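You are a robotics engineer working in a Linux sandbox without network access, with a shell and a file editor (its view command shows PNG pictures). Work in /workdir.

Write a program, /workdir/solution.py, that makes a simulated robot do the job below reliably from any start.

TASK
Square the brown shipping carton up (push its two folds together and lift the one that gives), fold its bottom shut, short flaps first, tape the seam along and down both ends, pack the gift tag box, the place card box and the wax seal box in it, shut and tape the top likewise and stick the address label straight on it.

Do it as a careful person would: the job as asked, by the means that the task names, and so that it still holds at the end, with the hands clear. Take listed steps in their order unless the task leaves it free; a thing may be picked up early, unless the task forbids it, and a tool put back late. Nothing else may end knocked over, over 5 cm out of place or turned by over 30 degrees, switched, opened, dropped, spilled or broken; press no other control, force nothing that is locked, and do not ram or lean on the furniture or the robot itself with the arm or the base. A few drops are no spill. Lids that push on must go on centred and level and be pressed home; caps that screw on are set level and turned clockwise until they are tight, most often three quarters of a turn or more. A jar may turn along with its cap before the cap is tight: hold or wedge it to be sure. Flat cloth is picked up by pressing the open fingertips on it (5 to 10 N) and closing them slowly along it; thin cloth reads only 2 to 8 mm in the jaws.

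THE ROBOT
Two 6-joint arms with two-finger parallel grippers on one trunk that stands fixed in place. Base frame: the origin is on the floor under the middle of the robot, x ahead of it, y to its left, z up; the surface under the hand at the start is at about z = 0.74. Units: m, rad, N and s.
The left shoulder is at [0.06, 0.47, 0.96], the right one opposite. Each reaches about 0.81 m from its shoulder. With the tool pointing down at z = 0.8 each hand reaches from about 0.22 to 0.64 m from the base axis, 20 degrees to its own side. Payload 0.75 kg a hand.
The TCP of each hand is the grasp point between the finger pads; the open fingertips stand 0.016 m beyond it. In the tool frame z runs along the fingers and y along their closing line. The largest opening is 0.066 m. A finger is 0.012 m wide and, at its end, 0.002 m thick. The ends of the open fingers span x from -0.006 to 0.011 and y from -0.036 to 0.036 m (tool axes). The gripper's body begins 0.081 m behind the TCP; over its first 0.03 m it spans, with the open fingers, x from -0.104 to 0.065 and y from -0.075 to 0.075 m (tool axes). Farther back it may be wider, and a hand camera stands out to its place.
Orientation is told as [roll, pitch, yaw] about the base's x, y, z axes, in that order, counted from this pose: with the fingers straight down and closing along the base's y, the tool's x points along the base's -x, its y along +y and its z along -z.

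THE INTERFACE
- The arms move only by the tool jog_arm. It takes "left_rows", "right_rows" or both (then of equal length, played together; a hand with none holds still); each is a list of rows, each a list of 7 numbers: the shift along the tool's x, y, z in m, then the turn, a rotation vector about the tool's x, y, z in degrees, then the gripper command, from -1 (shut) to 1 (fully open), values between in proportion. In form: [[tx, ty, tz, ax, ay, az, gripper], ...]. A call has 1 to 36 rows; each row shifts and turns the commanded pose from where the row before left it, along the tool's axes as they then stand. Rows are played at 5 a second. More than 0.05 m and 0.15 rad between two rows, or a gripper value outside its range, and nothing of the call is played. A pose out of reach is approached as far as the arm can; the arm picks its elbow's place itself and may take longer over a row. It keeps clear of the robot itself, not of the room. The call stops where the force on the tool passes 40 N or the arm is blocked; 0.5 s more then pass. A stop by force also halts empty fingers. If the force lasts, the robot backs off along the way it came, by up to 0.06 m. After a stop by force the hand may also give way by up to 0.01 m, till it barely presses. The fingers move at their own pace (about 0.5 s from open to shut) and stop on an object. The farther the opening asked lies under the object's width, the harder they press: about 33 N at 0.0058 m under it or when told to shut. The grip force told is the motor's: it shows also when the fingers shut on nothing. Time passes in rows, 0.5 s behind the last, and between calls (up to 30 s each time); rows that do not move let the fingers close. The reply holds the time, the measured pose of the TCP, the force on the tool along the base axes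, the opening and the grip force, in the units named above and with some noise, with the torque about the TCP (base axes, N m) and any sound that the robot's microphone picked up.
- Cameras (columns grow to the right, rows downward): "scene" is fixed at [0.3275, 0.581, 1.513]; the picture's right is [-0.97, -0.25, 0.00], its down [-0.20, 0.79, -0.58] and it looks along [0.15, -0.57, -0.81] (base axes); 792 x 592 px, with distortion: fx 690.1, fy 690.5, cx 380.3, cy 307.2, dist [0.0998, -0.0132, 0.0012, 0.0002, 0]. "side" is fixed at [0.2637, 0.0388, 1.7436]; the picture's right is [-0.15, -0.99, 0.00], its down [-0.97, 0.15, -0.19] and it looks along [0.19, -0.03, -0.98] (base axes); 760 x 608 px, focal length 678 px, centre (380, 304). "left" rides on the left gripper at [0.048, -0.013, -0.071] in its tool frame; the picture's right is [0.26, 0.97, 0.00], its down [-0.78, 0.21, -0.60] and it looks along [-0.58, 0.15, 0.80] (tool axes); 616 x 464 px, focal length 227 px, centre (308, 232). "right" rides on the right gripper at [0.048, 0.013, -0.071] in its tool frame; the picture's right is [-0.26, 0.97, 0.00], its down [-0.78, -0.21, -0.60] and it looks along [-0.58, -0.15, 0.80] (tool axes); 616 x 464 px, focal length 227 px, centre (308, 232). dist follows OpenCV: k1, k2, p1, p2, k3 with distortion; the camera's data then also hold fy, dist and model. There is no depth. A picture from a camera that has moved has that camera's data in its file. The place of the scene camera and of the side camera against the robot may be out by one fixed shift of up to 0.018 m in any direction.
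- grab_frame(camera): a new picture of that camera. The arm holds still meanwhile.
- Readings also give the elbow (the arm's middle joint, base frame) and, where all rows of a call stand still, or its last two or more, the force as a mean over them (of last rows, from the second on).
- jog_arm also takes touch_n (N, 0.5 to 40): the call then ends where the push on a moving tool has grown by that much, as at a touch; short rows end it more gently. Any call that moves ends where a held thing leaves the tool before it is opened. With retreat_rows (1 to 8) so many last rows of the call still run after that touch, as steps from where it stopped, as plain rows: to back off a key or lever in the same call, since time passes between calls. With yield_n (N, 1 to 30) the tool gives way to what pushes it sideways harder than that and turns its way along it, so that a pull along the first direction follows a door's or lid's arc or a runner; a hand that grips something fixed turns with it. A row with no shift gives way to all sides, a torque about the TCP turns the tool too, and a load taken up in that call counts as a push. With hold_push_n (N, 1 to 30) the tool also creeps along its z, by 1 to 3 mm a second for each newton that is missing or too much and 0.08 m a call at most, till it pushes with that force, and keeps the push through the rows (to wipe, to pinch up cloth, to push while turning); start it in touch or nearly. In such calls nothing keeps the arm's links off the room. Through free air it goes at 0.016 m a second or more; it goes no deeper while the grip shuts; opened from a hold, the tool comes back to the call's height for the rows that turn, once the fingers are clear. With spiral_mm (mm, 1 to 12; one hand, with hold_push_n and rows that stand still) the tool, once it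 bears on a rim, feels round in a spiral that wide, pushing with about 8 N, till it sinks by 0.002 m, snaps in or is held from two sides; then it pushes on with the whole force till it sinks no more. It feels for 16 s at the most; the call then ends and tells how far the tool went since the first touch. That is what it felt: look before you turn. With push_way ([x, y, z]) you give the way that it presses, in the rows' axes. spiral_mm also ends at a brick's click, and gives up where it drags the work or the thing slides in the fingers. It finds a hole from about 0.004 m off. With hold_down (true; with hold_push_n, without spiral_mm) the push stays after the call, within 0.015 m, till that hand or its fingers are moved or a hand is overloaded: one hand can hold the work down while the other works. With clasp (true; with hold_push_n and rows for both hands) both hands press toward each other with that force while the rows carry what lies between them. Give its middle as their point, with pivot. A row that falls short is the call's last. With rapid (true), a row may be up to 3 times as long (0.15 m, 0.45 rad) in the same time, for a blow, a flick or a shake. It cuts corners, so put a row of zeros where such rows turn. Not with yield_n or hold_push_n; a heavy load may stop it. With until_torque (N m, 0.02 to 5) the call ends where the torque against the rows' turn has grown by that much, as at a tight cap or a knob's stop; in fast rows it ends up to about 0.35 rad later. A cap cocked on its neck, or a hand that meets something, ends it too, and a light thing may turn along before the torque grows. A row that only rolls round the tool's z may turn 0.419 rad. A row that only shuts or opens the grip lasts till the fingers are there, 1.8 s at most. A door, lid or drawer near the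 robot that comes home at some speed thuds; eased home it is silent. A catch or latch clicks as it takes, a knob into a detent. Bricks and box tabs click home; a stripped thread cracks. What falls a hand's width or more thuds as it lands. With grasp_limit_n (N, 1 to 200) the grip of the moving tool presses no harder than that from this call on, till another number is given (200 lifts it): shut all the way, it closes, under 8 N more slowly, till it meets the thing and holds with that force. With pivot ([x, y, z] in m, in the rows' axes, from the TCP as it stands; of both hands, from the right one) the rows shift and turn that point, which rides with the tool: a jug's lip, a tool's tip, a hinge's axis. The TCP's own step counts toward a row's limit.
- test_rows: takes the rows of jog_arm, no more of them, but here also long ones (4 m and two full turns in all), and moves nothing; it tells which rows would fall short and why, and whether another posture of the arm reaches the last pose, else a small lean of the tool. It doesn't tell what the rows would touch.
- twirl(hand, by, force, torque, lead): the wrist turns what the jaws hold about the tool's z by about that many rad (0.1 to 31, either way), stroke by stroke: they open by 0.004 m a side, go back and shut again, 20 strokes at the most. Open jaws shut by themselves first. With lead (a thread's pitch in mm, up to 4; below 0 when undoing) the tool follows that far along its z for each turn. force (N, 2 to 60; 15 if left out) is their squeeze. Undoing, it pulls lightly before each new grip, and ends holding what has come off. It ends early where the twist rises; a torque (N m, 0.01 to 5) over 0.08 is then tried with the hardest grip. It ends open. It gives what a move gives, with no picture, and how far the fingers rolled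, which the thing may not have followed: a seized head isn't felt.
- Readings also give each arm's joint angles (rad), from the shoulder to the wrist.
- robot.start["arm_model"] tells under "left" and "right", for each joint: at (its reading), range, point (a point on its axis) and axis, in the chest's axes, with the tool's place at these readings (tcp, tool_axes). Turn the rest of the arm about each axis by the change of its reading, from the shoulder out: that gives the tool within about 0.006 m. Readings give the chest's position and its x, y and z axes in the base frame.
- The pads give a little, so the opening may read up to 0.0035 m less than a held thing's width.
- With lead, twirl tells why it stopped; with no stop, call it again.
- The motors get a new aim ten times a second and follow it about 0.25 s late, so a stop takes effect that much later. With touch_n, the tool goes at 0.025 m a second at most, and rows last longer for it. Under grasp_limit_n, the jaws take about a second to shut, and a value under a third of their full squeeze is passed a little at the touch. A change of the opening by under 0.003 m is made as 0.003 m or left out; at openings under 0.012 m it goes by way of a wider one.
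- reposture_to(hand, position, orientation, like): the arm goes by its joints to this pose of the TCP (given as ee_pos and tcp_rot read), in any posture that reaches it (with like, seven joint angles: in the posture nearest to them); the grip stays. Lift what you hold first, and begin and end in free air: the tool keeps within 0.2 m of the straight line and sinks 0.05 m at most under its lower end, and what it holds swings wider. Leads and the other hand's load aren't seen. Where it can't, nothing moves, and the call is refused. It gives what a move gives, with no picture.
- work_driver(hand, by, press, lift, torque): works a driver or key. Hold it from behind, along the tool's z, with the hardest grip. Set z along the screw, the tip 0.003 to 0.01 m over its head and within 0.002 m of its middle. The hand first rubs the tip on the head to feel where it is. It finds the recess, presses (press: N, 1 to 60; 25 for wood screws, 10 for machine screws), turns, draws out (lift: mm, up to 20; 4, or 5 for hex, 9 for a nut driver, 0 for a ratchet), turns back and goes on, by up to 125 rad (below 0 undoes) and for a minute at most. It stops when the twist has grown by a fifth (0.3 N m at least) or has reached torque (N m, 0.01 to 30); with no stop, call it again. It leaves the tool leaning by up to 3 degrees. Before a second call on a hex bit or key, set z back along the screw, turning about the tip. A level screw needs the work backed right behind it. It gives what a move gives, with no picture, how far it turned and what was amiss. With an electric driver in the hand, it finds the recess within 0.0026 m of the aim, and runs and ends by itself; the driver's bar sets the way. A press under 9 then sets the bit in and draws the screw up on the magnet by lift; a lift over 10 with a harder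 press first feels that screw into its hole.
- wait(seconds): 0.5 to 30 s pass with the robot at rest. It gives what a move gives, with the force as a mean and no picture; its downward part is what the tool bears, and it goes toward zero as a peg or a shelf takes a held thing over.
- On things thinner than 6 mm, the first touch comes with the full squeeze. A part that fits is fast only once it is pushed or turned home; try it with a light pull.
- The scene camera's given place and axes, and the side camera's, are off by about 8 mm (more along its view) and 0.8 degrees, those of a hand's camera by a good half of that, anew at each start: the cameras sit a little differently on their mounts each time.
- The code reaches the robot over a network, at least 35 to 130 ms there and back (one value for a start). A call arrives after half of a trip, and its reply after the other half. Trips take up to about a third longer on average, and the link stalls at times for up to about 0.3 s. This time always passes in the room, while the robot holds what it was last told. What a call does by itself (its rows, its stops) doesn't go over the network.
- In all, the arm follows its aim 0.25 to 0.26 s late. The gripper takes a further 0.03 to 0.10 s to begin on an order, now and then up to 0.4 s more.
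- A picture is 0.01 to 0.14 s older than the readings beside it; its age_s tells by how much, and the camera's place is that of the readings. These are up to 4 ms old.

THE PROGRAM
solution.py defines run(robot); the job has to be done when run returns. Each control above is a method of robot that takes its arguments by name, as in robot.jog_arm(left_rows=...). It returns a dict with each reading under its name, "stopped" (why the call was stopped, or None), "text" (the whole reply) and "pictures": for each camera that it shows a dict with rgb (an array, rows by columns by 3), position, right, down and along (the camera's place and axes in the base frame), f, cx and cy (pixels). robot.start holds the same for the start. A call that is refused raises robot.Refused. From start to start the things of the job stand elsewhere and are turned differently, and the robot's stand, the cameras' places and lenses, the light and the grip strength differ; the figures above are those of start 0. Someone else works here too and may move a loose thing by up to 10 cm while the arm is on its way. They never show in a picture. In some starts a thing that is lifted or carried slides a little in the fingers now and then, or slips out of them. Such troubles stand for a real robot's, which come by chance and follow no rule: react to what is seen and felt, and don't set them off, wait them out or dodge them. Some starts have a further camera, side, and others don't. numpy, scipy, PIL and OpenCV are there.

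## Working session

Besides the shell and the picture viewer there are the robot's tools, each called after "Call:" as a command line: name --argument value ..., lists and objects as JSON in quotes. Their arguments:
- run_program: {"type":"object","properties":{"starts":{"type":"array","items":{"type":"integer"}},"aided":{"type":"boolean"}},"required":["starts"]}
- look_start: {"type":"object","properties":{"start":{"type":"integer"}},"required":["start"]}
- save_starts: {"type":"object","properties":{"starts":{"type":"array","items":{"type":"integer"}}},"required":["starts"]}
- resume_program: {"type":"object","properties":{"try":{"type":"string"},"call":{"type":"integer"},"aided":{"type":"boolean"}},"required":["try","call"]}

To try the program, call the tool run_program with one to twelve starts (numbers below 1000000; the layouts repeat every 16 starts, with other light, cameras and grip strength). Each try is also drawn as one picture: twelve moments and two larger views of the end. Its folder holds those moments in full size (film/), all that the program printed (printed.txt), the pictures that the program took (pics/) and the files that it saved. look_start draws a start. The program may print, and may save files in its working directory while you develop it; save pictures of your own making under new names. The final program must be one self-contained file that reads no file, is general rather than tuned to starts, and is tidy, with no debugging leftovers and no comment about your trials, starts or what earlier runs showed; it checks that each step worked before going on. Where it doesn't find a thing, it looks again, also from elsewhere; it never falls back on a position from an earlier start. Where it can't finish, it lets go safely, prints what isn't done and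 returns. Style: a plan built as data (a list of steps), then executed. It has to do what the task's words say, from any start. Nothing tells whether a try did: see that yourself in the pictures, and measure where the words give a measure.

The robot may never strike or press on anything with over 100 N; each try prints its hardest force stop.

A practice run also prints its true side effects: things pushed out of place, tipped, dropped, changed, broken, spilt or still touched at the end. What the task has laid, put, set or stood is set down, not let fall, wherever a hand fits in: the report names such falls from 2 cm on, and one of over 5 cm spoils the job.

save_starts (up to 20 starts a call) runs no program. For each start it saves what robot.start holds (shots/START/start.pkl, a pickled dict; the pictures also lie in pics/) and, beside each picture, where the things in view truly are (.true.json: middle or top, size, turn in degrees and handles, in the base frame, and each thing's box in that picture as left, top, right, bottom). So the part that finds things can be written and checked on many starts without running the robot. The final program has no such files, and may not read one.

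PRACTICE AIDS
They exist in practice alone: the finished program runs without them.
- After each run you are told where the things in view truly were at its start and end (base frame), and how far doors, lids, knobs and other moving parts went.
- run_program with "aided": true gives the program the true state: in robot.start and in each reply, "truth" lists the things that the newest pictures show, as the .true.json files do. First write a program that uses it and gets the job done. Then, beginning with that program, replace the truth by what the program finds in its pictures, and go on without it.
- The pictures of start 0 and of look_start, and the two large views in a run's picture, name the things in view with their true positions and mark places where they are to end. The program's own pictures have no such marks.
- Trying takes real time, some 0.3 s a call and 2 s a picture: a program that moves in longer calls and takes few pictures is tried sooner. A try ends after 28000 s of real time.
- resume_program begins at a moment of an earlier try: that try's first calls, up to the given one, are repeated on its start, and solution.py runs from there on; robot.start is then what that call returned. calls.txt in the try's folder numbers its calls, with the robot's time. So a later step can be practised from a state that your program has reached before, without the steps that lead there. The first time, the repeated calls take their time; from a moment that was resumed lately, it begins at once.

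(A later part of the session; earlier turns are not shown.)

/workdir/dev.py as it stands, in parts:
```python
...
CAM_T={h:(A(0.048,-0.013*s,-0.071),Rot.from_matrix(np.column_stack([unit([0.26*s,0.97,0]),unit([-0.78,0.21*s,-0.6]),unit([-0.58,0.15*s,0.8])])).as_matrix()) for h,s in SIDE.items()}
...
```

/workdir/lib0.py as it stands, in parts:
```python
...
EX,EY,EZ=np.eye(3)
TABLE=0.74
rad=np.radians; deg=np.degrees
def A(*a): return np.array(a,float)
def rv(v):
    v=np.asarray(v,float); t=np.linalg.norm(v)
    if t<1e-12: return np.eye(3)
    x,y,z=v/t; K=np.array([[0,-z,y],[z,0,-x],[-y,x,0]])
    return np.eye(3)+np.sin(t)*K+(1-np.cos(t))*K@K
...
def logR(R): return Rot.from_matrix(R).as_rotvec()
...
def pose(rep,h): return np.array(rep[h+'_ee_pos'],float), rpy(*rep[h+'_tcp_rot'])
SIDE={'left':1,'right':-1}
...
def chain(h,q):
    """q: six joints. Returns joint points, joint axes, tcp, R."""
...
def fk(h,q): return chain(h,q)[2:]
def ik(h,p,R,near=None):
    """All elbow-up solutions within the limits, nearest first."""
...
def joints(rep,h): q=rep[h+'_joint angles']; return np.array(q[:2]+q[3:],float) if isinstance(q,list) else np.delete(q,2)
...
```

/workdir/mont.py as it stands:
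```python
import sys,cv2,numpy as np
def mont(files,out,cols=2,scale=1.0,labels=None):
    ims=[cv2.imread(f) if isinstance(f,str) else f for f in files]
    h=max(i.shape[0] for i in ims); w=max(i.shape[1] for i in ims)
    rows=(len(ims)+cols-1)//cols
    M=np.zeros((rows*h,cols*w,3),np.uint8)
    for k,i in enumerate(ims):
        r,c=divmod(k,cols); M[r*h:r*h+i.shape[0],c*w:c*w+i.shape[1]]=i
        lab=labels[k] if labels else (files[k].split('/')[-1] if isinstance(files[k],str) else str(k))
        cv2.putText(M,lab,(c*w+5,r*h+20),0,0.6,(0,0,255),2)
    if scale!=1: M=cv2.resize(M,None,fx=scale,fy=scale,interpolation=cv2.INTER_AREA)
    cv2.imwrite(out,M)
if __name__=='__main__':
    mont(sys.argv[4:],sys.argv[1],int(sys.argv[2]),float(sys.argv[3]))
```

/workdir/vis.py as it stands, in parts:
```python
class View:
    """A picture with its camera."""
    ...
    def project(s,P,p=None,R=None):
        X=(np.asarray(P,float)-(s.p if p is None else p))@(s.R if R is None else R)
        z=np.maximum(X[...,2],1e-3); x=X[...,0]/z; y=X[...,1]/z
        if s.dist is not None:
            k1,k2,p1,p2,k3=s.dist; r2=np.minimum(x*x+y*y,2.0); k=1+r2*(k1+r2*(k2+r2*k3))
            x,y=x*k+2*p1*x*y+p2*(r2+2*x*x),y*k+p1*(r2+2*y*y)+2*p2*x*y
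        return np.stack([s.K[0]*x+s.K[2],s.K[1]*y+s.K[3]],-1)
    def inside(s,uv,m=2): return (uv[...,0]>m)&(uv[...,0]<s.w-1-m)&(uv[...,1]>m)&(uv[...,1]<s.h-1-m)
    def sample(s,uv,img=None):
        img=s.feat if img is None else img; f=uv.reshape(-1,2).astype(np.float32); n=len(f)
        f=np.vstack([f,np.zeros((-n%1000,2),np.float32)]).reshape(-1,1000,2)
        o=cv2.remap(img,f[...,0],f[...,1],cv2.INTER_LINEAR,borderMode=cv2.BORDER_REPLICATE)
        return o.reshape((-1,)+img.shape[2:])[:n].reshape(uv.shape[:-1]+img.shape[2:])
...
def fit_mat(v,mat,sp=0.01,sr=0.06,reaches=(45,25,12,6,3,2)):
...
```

```bash
cd /workdir; cat > calib_data.py <<'E'
from lib0 import *
exec(open('vis.py').read())
def find_mat(v):
    X,Y=np.meshgrid(np.arange(0.1,1.0,0.004),np.arange(-0.5,0.5,0.004),indexing='ij')
    uv=v.project(np.stack([X,Y,np.full_like(X,TABLE)],-1)); f=v.sample(uv); ins=v.inside(uv)
    g=(f[...,1]>0.18)&ins; w=(f[...,0]>4.9)&(np.abs(f[...,1])<0.1)&(f[...,2]<0.15)&ins
    sc=cv2.boxFilter(g.astype(np.float32)-w,-1,(110,100)); i,j=np.unravel_index(sc.argmax(),sc.shape)
    return A(X[i,j],Y[i,j],TABLE)
out={}
for st in (15,8,13):
    d=f'runs/007_start{st}/'; L=pickle.load(open(d+'log.pkl','rb')); D=[]
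    for e in L:
        if 'left_ee_pos' in e['rep']: last=e
        if e['what']=='pic':
            h=e['cam'];c=dict(e['cams'][h]); c['rgb']=cv2.imread(d+e['name']+'.png')[...,::-1]
            v=View(c)
            if h=='side': mat=find_mat(v); print(mat)
            pg,Rg=v.p.copy(),v.R.copy(); o=fit_mat(v,mat,0.02)
            if h in SIDE and o and o['n'][1]>60 and o['inl']>0.9:
                D.append(dict(h=h,pg=pg,Rg=Rg,p=v.p,R=v.R,cov=o['cov'],tcp=pose(last['rep'],h),q=joints(last['rep'],h),cmd=last['cmd'][h]))
    out[st]=(mat,D); print(st,len(D))
pickle.dump(out,open('calib.pkl','wb'))
E
python3 calib_data.py; cat > t.py <<'E'
from lib0 import *
exec(open('dev.py').read())
data=pickle.load(open('calib.pkl','rb'))
def grav(h,q):
    P,ax,p,R=chain(h,q)
    coms=[(0.8,(P[1]+P[2])/2+0.3*(P[2]-P[1]),1),(0.7,(P[2]+P[3])/2,2),(0.9,P[3]+R[:,2]*0.08,5)]
    return np.array([sum(m*np.cross(c-P[j],-9.81*EZ)@ax[j] for m,c,k in coms if k>=j) for j in range(6)])
for st,(mat,D) in data.items():
  for h in SIDE:
    E=[d for d in D if d['h']==h]
    for d in E:
        d['tq']=ik(h,*d['tcp'],d['q'])[0]; d['G']=grav(h,d['q'])
    mp=np.mean([d['tcp'][1].T@(d['pg']-d['tcp'][0]) for d in E],0); mR=Rot.from_matrix([d['tcp'][1].T@d['Rg'] for d in E]).mean().as_matrix()
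    for d in E:
        R=d['Rg']@mR.T; d['tq']=ik(h,d['pg']-R@mp,R,d['q'])[0]
    print(st,h,len(E),mp*1e3,deg(logR(mR@CAM_T[h][1].T)))
    for name,use in [('off',[0,1,2]),('off+flex',[0,1,2,3]),('+back',[0,1,2,3,4])]:
        def res(x,raw=False):
            x=x.reshape(5,6)*np.array([[1.0*(i in use)] for i in range(5)]); r=[]
            for d in E:
                p,R=fk(h,d['tq']+x[0]+x[3]*d['G']+x[4]*np.tanh(d['G']/0.05))
                p=p+R@(mp+x[1,:3])+x[2,:3]; R=R@rv(x[1,3:])@mR
                e=np.concatenate([d['p']-p,logR(d['R']@R.T)])
                r.append(e if raw else np.linalg.cholesky(np.linalg.inv(d['cov']+np.diag([0.0005**2]*3+[0.002**2]*3))).T@e)
            return np.array(r) if raw else np.concatenate(r+[x.ravel()/0.05])
        o=least_squares(res,np.zeros(30),loss='soft_l1'); e=res(o.x,True); x=o.x.reshape(5,6)
        print('  ',name,'rms',np.round(e.std(0)[:3]*1e3,1),np.round(deg(e.std(0)[3:]),2),'off',np.round(deg(x[0]),1),'mnt',np.round(x[1,:3]*1e3,1),np.round(deg(x[1,3:]),1),'sh',np.round(x[2,:3]*1e3,1),*(['flex',np.round(deg(x[3]),2)] if 3 in use else []),*(['bk',np.round(deg(x[4]),2)] if 4 in use else []))
E
python3 t.py
```

```text
[ 0.524 -0.024  0.74 ]
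15 47
[ 0.448 -0.084  0.74 ]
8 46
[ 0.508 -0.028  0.74 ]
13 47
15 left 24 [ 48.0447 -12.7929 -70.8733] [-0.0961  0.1034  0.0364]
   off rms [0.5 0.4 0.5] [0.07 0.06 0.03] off [ 0.2  0.4 -0.4 -1.  -0.2 -0.1] mnt [ 5.4 -2.8 -3.5] [-0.3  0.3  0.1] sh [ 5.9 -5.1  0.4]
   off+flex rms [0.5 0.4 0.5] [0.07 0.06 0.03] off [ 0.2  0.4 -0.3 -1.  -0.2 -0.1] mnt [ 5.4 -2.8 -3.3] [-0.3  0.3  0.1] sh [ 5.8 -5.   0.4] flex [ 0.    0.   -0.03  0.02  0.1   0.  ]
   +back rms [0.5 0.4 0.5] [0.07 0.06 0.04] off [ 0.2  0.2 -0.2 -1.  -0.2 -0.1] mnt [ 5.4 -2.8 -3.4] [-0.3  0.3  0.1] sh [ 5.8 -5.   0.4] flex [ 0.    0.   -0.03  0.06  0.07  0.  ] bk [ 0.    0.2  -0.15 -0.01  0.01  0.  ]
15 right 23 [ 48.2317  12.5917 -71.0177] [ 0.2037  0.0915 -0.1813]
   off rms [0.4 0.5 0.5] [0.14 0.09 0.06] off [-1.3  0.1 -0.4  4.1 -0.6  0.7] mnt [ 5.6  1.  -6. ] [0.  0.  0.7] sh [ 6.1 -7.   0.2]
   off+flex rms [0.4 0.4 0.4] [0.07 0.08 0.08] off [-1.3 -0.  -0.4  4.2 -0.6  0.7] mnt [ 5.8  1.  -6.6] [ 0.1 -0.1  0.7] sh [ 6.5 -6.9 -1. ] flex [ 0.    0.01  0.01 -0.39 -0.19  0.  ]
   +back rms [0.4 0.4 0.4] [0.07 0.08 0.07] off [-1.3 -0.  -0.2  4.2 -0.6  0.7] mnt [ 5.7  1.  -6.6] [ 0.1 -0.1  0.7] sh [ 6.5 -6.9 -1. ] flex [-0.    0.02  0.01 -0.45 -0.21  0.  ] bk [-0.   -0.   -0.19  0.02  0.01  0.  ]
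8 left 24 [ 47.8565 -12.6681 -70.376 ] [-0.0865  0.0882  0.021 ]
   off rms [0.8 0.8 1.1] [0.1  0.07 0.07] off [-0.4 -0.4 -0.1  2.8  2.7  1.1] mnt [-0.3 -0.1  1.2] [ 0.2  0.4 -1.1] sh [-4.9 -9.6 -2.1]
   off+flex rms [0.6 0.9 1. ] [0.1  0.07 0.07] off [-0.4 -0.8  0.3  2.8  2.7  1.1] mnt [-0.2 -0.1  0.9] [ 0.2  0.4 -1.1] sh [ -4.5 -10.1  -2.7] flex [-0.    0.04 -0.08 -0.04 -0.13  0.  ]
   +back rms [0.6 0.9 1. ] [0.09 0.08 0.07] off [-0.4 -0.4  0.2  2.7  2.7  1.1] mnt [-0.2 -0.1  0.8] [ 0.2  0.4 -1.1] sh [ -4.5 -10.2  -2.8] flex [-0.    0.04 -0.07  0.14 -0.14  0.  ] bk [-0.   -0.4   0.16 -0.07  0.    0.  ]
8 right 22 [ 47.4024  12.8312 -70.0639] [ 0.1625  0.117  -0.1693]
   off rms [0.8 0.7 1.1] [0.08 0.04 0.06] off [ 0.9  0.2  0.1 -4.3  0.4 -0.3] mnt [-2.5  0.9  0.5] [-0.  -0.1 -0.3] sh [-17.2  -9.1   0.6]
   off+flex rms [0.6 0.7 1. ] [0.08 0.07 0.07] off [ 1.   0.1 -0.6 -4.3  0.3 -0.3] mnt [-2.4  0.9  0.3] [-0.  -0.1 -0.3] sh [-16.9  -9.2   0.4] flex [ 0.    0.01  0.22 -0.1  -0.04  0.  ]
   +back rms [0.6 0.7 1. ] [0.08 0.07 0.06] off [ 1.   0.1 -0.3 -4.3  0.3 -0.3] mnt [-2.4  0.9  0.3] [-0.  -0.1 -0.3] sh [-16.9  -9.3   0.4] flex [ 0.    0.01  0.22 -0.18  0.42  0.  ] bk [ 0.    0.08 -0.3   0.03 -0.14  0.  ]
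13 left 24 [ 47.9723 -12.6067 -70.8066] [-0.1091  0.1116  0.1075]
   off rms [0.5 0.5 0.5] [0.09 0.11 0.09] off [ 0.5  0.2 -0.  -1.9  0.7 -2.3] mnt [ 0.4 -0.   0.1] [ 0.5 -0.5  2.3] sh [ -4.9 -10.3   0.2]
   off+flex rms [0.5 0.4 0.4] [0.09 0.1  0.09] off [ 0.5  0.1  0.2 -1.9  0.7 -2.3] mnt [ 0.3 -0.   0.3] [ 0.5 -0.4  2.3] sh [ -4.8 -10.3   0.3] flex [-0.    0.01 -0.05  0.19  0.17  0.  ]
   +back rms [0.5 0.4 0.4] [0.09 0.1  0.09] off [ 0.5  0.   0.1 -1.9  0.7 -2.3] mnt [ 0.3 -0.   0.3] [ 0.5 -0.4  2.3] sh [ -4.8 -10.3   0.4] flex [-0.    0.01 -0.05  0.11  0.12 -0.  ] bk [0.   0.04 0.11 0.03 0.01 0.  ]
13 right 23 [ 48.0182  12.6835 -70.6405] [ 0.1171  0.1143 -0.0877]
   off rms [0.4 0.3 0.6] [0.08 0.07 0.07] off [-0.2 -0.1  0.5  0.3  0.7  2.2] mnt [-1.2 -0.   2.5] [-0.  -0.1  2.2] sh [-1.6 -8.4  1.7]
   off+flex rms [0.4 0.3 0.5] [0.07 0.05 0.08] off [-0.2 -0.2  0.4  0.3  0.7  2.2] mnt [-1.1 -0.1  2.2] [-0.  -0.2  2.2] sh [-1.5 -8.4  1.1] flex [-0.    0.01  0.04 -0.19 -0.07  0.  ]
   +back rms [0.4 0.3 0.5] [0.07 0.06 0.07] off [-0.2 -0.1  0.2  0.3  0.7  2.2] mnt [-1.1 -0.1  2.2] [-0.  -0.2  2.2] sh [-1.6 -8.4  1.2] flex [-0.    0.01  0.04 -0.17 -0.14  0.  ] bk [ 0.   -0.08  0.18 -0.01  0.02  0.  ]
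```

```bash
cd /workdir
cat > t.py <<'E'
from lib0 import *
exec(open('dev.py').read())
def gfeat(h,q):
    P,ax,p,R=chain(h,q)
    # unit masses at elbow, wrist, along hand z, along hand x
    out=np.zeros((6,4))
    for j in range(6):
        t=lambda r: np.cross(r,-EZ)@ax[j]
        out[j]=[t(P[2]-P[1])*(j<=1),t(P[3]-P[2])*(j<=2),t(R[:,2]*0.1),t(R[:,0]*0.1)]
    return out
for st in (15,8,13):
  L=pickle.load(open(f'runs/007_start{st}/log.pkl','rb'))
  for h in SIDE:
    X=[];prev=None
    for e in L:
        if e['what']=='post' and e['hands']==[h]:
            q=joints(e['rep'],h); qm=ik(h,*pose(e['rep'],h),q)[0]; qc=ik(h,*e['cmd'][h],q)[0]
            if prev is not None: X.append((qm-qc,np.clip((qc-prev)/0.05,-1,1),gfeat(h,qc)))
            prev=qm
    s=''
    for j in range(6):
        M=np.array([[1,x[1][j],*x[2][j]] for x in X]); y=deg(np.array([x[0][j] for x in X]))
        w=np.linalg.solve(M.T@M+1e-4*np.eye(6),M.T@y)
        print(st,h[0],j,np.round(w,2),'res',round((M@w-y).std(),2),'tot',round(y.std(),2))
E
python3 t.py
```

```text
15 l 0 [ 0.01 -0.08  0.    0.    0.    0.  ] res 0.08 tot 0.11
15 l 1 [-0.21 -0.81  3.39  2.13  1.96  1.37] res 0.22 tot 0.69
15 l 2 [ 0.71 -0.52  0.   -1.55  2.14 -1.27] res 0.15 tot 0.52
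15 l 3 [-0.02 -0.23  0.    0.    4.53 -0.47] res 0.19 tot 0.41
15 l 4 [ 0.05 -0.21  0.    0.    4.79  0.02] res 0.16 tot 0.33
15 l 5 [ 0.02 -0.18  0.    0.    0.   -1.85] res 0.16 tot 0.2
15 r 0 [ 0.03 -0.11  0.    0.    0.    0.  ] res 0.13 tot 0.16
15 r 1 [-0.67 -0.86  4.82  2.6   6.3  -0.7 ] res 0.14 tot 0.72
15 r 2 [ 0.32 -0.51  0.    0.45 -0.4   0.3 ] res 0.18 tot 0.54
15 r 3 [-0.04 -0.21  0.    0.    4.66 -0.32] res 0.18 tot 0.41
15 r 4 [-0.01 -0.37  0.    0.    1.6  -0.13] res 0.2 tot 0.43
15 r 5 [ 0.11 -0.22  0.    0.    0.   -1.39] res 0.17 tot 0.21
8 l 0 [-0.   -0.07  0.    0.    0.    0.  ] res 0.12 tot 0.14
8 l 1 [ 0.43 -0.93  4.32 -0.1  -3.54  0.59] res 0.16 tot 0.71
8 l 2 [-0.55 -0.55  0.    2.62  8.33 -0.01] res 0.24 tot 0.58
8 l 3 [-0.06 -0.3   0.    0.    2.8   0.96] res 0.2 tot 0.41
8 l 4 [-0.13 -0.24  0.    0.    1.55 -2.69] res 0.25 tot 0.35
8 l 5 [ 0.03 -0.13  0.    0.    0.   -2.72] res 0.23 tot 0.26
8 r 0 [-0.   -0.04  0.    0.    0.    0.  ] res 0.13 tot 0.14
8 r 1 [ 0.51 -0.91  4.16 -0.7   1.91  1.18] res 0.15 tot 0.67
8 r 2 [ 0.15 -0.38  0.    1.25 -1.27  1.59] res 0.2 tot 0.45
8 r 3 [ 0.   -0.25  0.    0.    4.37 -1.02] res 0.17 tot 0.42
8 r 4 [ 0.01 -0.28  0.    0.    1.3   0.13] res 0.19 tot 0.36
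8 r 5 [ 0.12 -0.21  0.    0.    0.   -0.64] res 0.18 tot 0.21
13 l 0 [ 0.01 -0.07  0.    0.    0.    0.  ] res 0.09 tot 0.11
13 l 1 [-0.54 -0.82  3.31  3.22  3.51 -0.06] res 0.2 tot 0.7
13 l 2 [ 0.76 -0.47  0.   -1.34  0.89 -0.17] res 0.15 tot 0.47
13 l 3 [ 0.01 -0.32  0.    0.    3.82 -0.34] res 0.14 tot 0.44
13 l 4 [ 0.09 -0.26  0.    0.    3.82  1.03] res 0.17 tot 0.34
13 l 5 [ 0.14 -0.31  0.    0.   -0.   -2.41] res 0.2 tot 0.27
13 r 0 [ 0.01 -0.14  0.    0.    0.    0.  ] res 0.14 tot 0.19
13 r 1 [-0.25 -0.73  2.91  2.25  3.8  -0.28] res 0.18 tot 0.65
13 r 2 [ 0.36 -0.45  0.    0.61 -2.02  0.88] res 0.19 tot 0.51
13 r 3 [-0.13 -0.36  0.    0.    3.28  1.94] res 0.39 tot 0.6
13 r 4 [-0.07 -0.34  0.    0.    3.04 -0.6 ] res 0.18 tot 0.4
13 r 5 [ 0.08 -0.17  0.    0.   -0.   -2.79] res 0.48 tot 0.5
```

```bash
cd /workdir; cat > t.py <<'E'
from lib0 import *
exec(open('dev.py').read())
from mont import mont
import glob
ims=[];labs=[]
mnt={(15,'left'):([5.4,-2.8,-3.5],[-0.3,0.3,0]),(15,'right'):([5.6,1,-6],[0,0,0]),(8,'left'):([-0.3,-0.1,1.2],[0.2,0.4,0]),(8,'right'):([-2.5,0.9,0.5],[0,-0.1,0]),(13,'left'):([0.4,0,0.1],[0.5,-0.5,0]),(13,'right'):([-1.2,0,2.5],[0,-0.1,0])}
for h in SIDE:
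  for st in (15,8,13):
    L=pickle.load(open(f'runs/007_start{st}/log.pkl','rb'))
    I=np.array([cv2.imread(f"runs/007_start{st}/{e['name']}.png") for e in L if e['what']=='pic' and e['cam']==h])
    m=np.percentile(I,70,axis=0).astype(np.uint8)
    c=dict(position=A(0.048,-0.0127*SIDE[h],-0.0707)+A(*mnt[st,h][0])*1e-3,f=226.9,cx=308,cy=232)
    R=rv(rad(mnt[st,h][1]))@CAM_T[h][1]; c['right'],c['down'],c['along']=R.T
    z=cv2.resize(m[140:260,190:430],None,fx=2.6,fy=2.6,interpolation=cv2.INTER_CUBIC)
    for x in(-0.006,0.006):
        for y in(-0.033,0.033):
            u=(project(c,A(x,y,0.016))-(190,140)+0.5)*2.6
            cv2.circle(z,tuple(np.int32(u)),2,(0,0,255),-1)
    ims.append(z);labs.append(f'{st}{h}')
mont(ims,'v/a.png',3,1,labs)
E
python3 t.py
```

```text
(no output)
```

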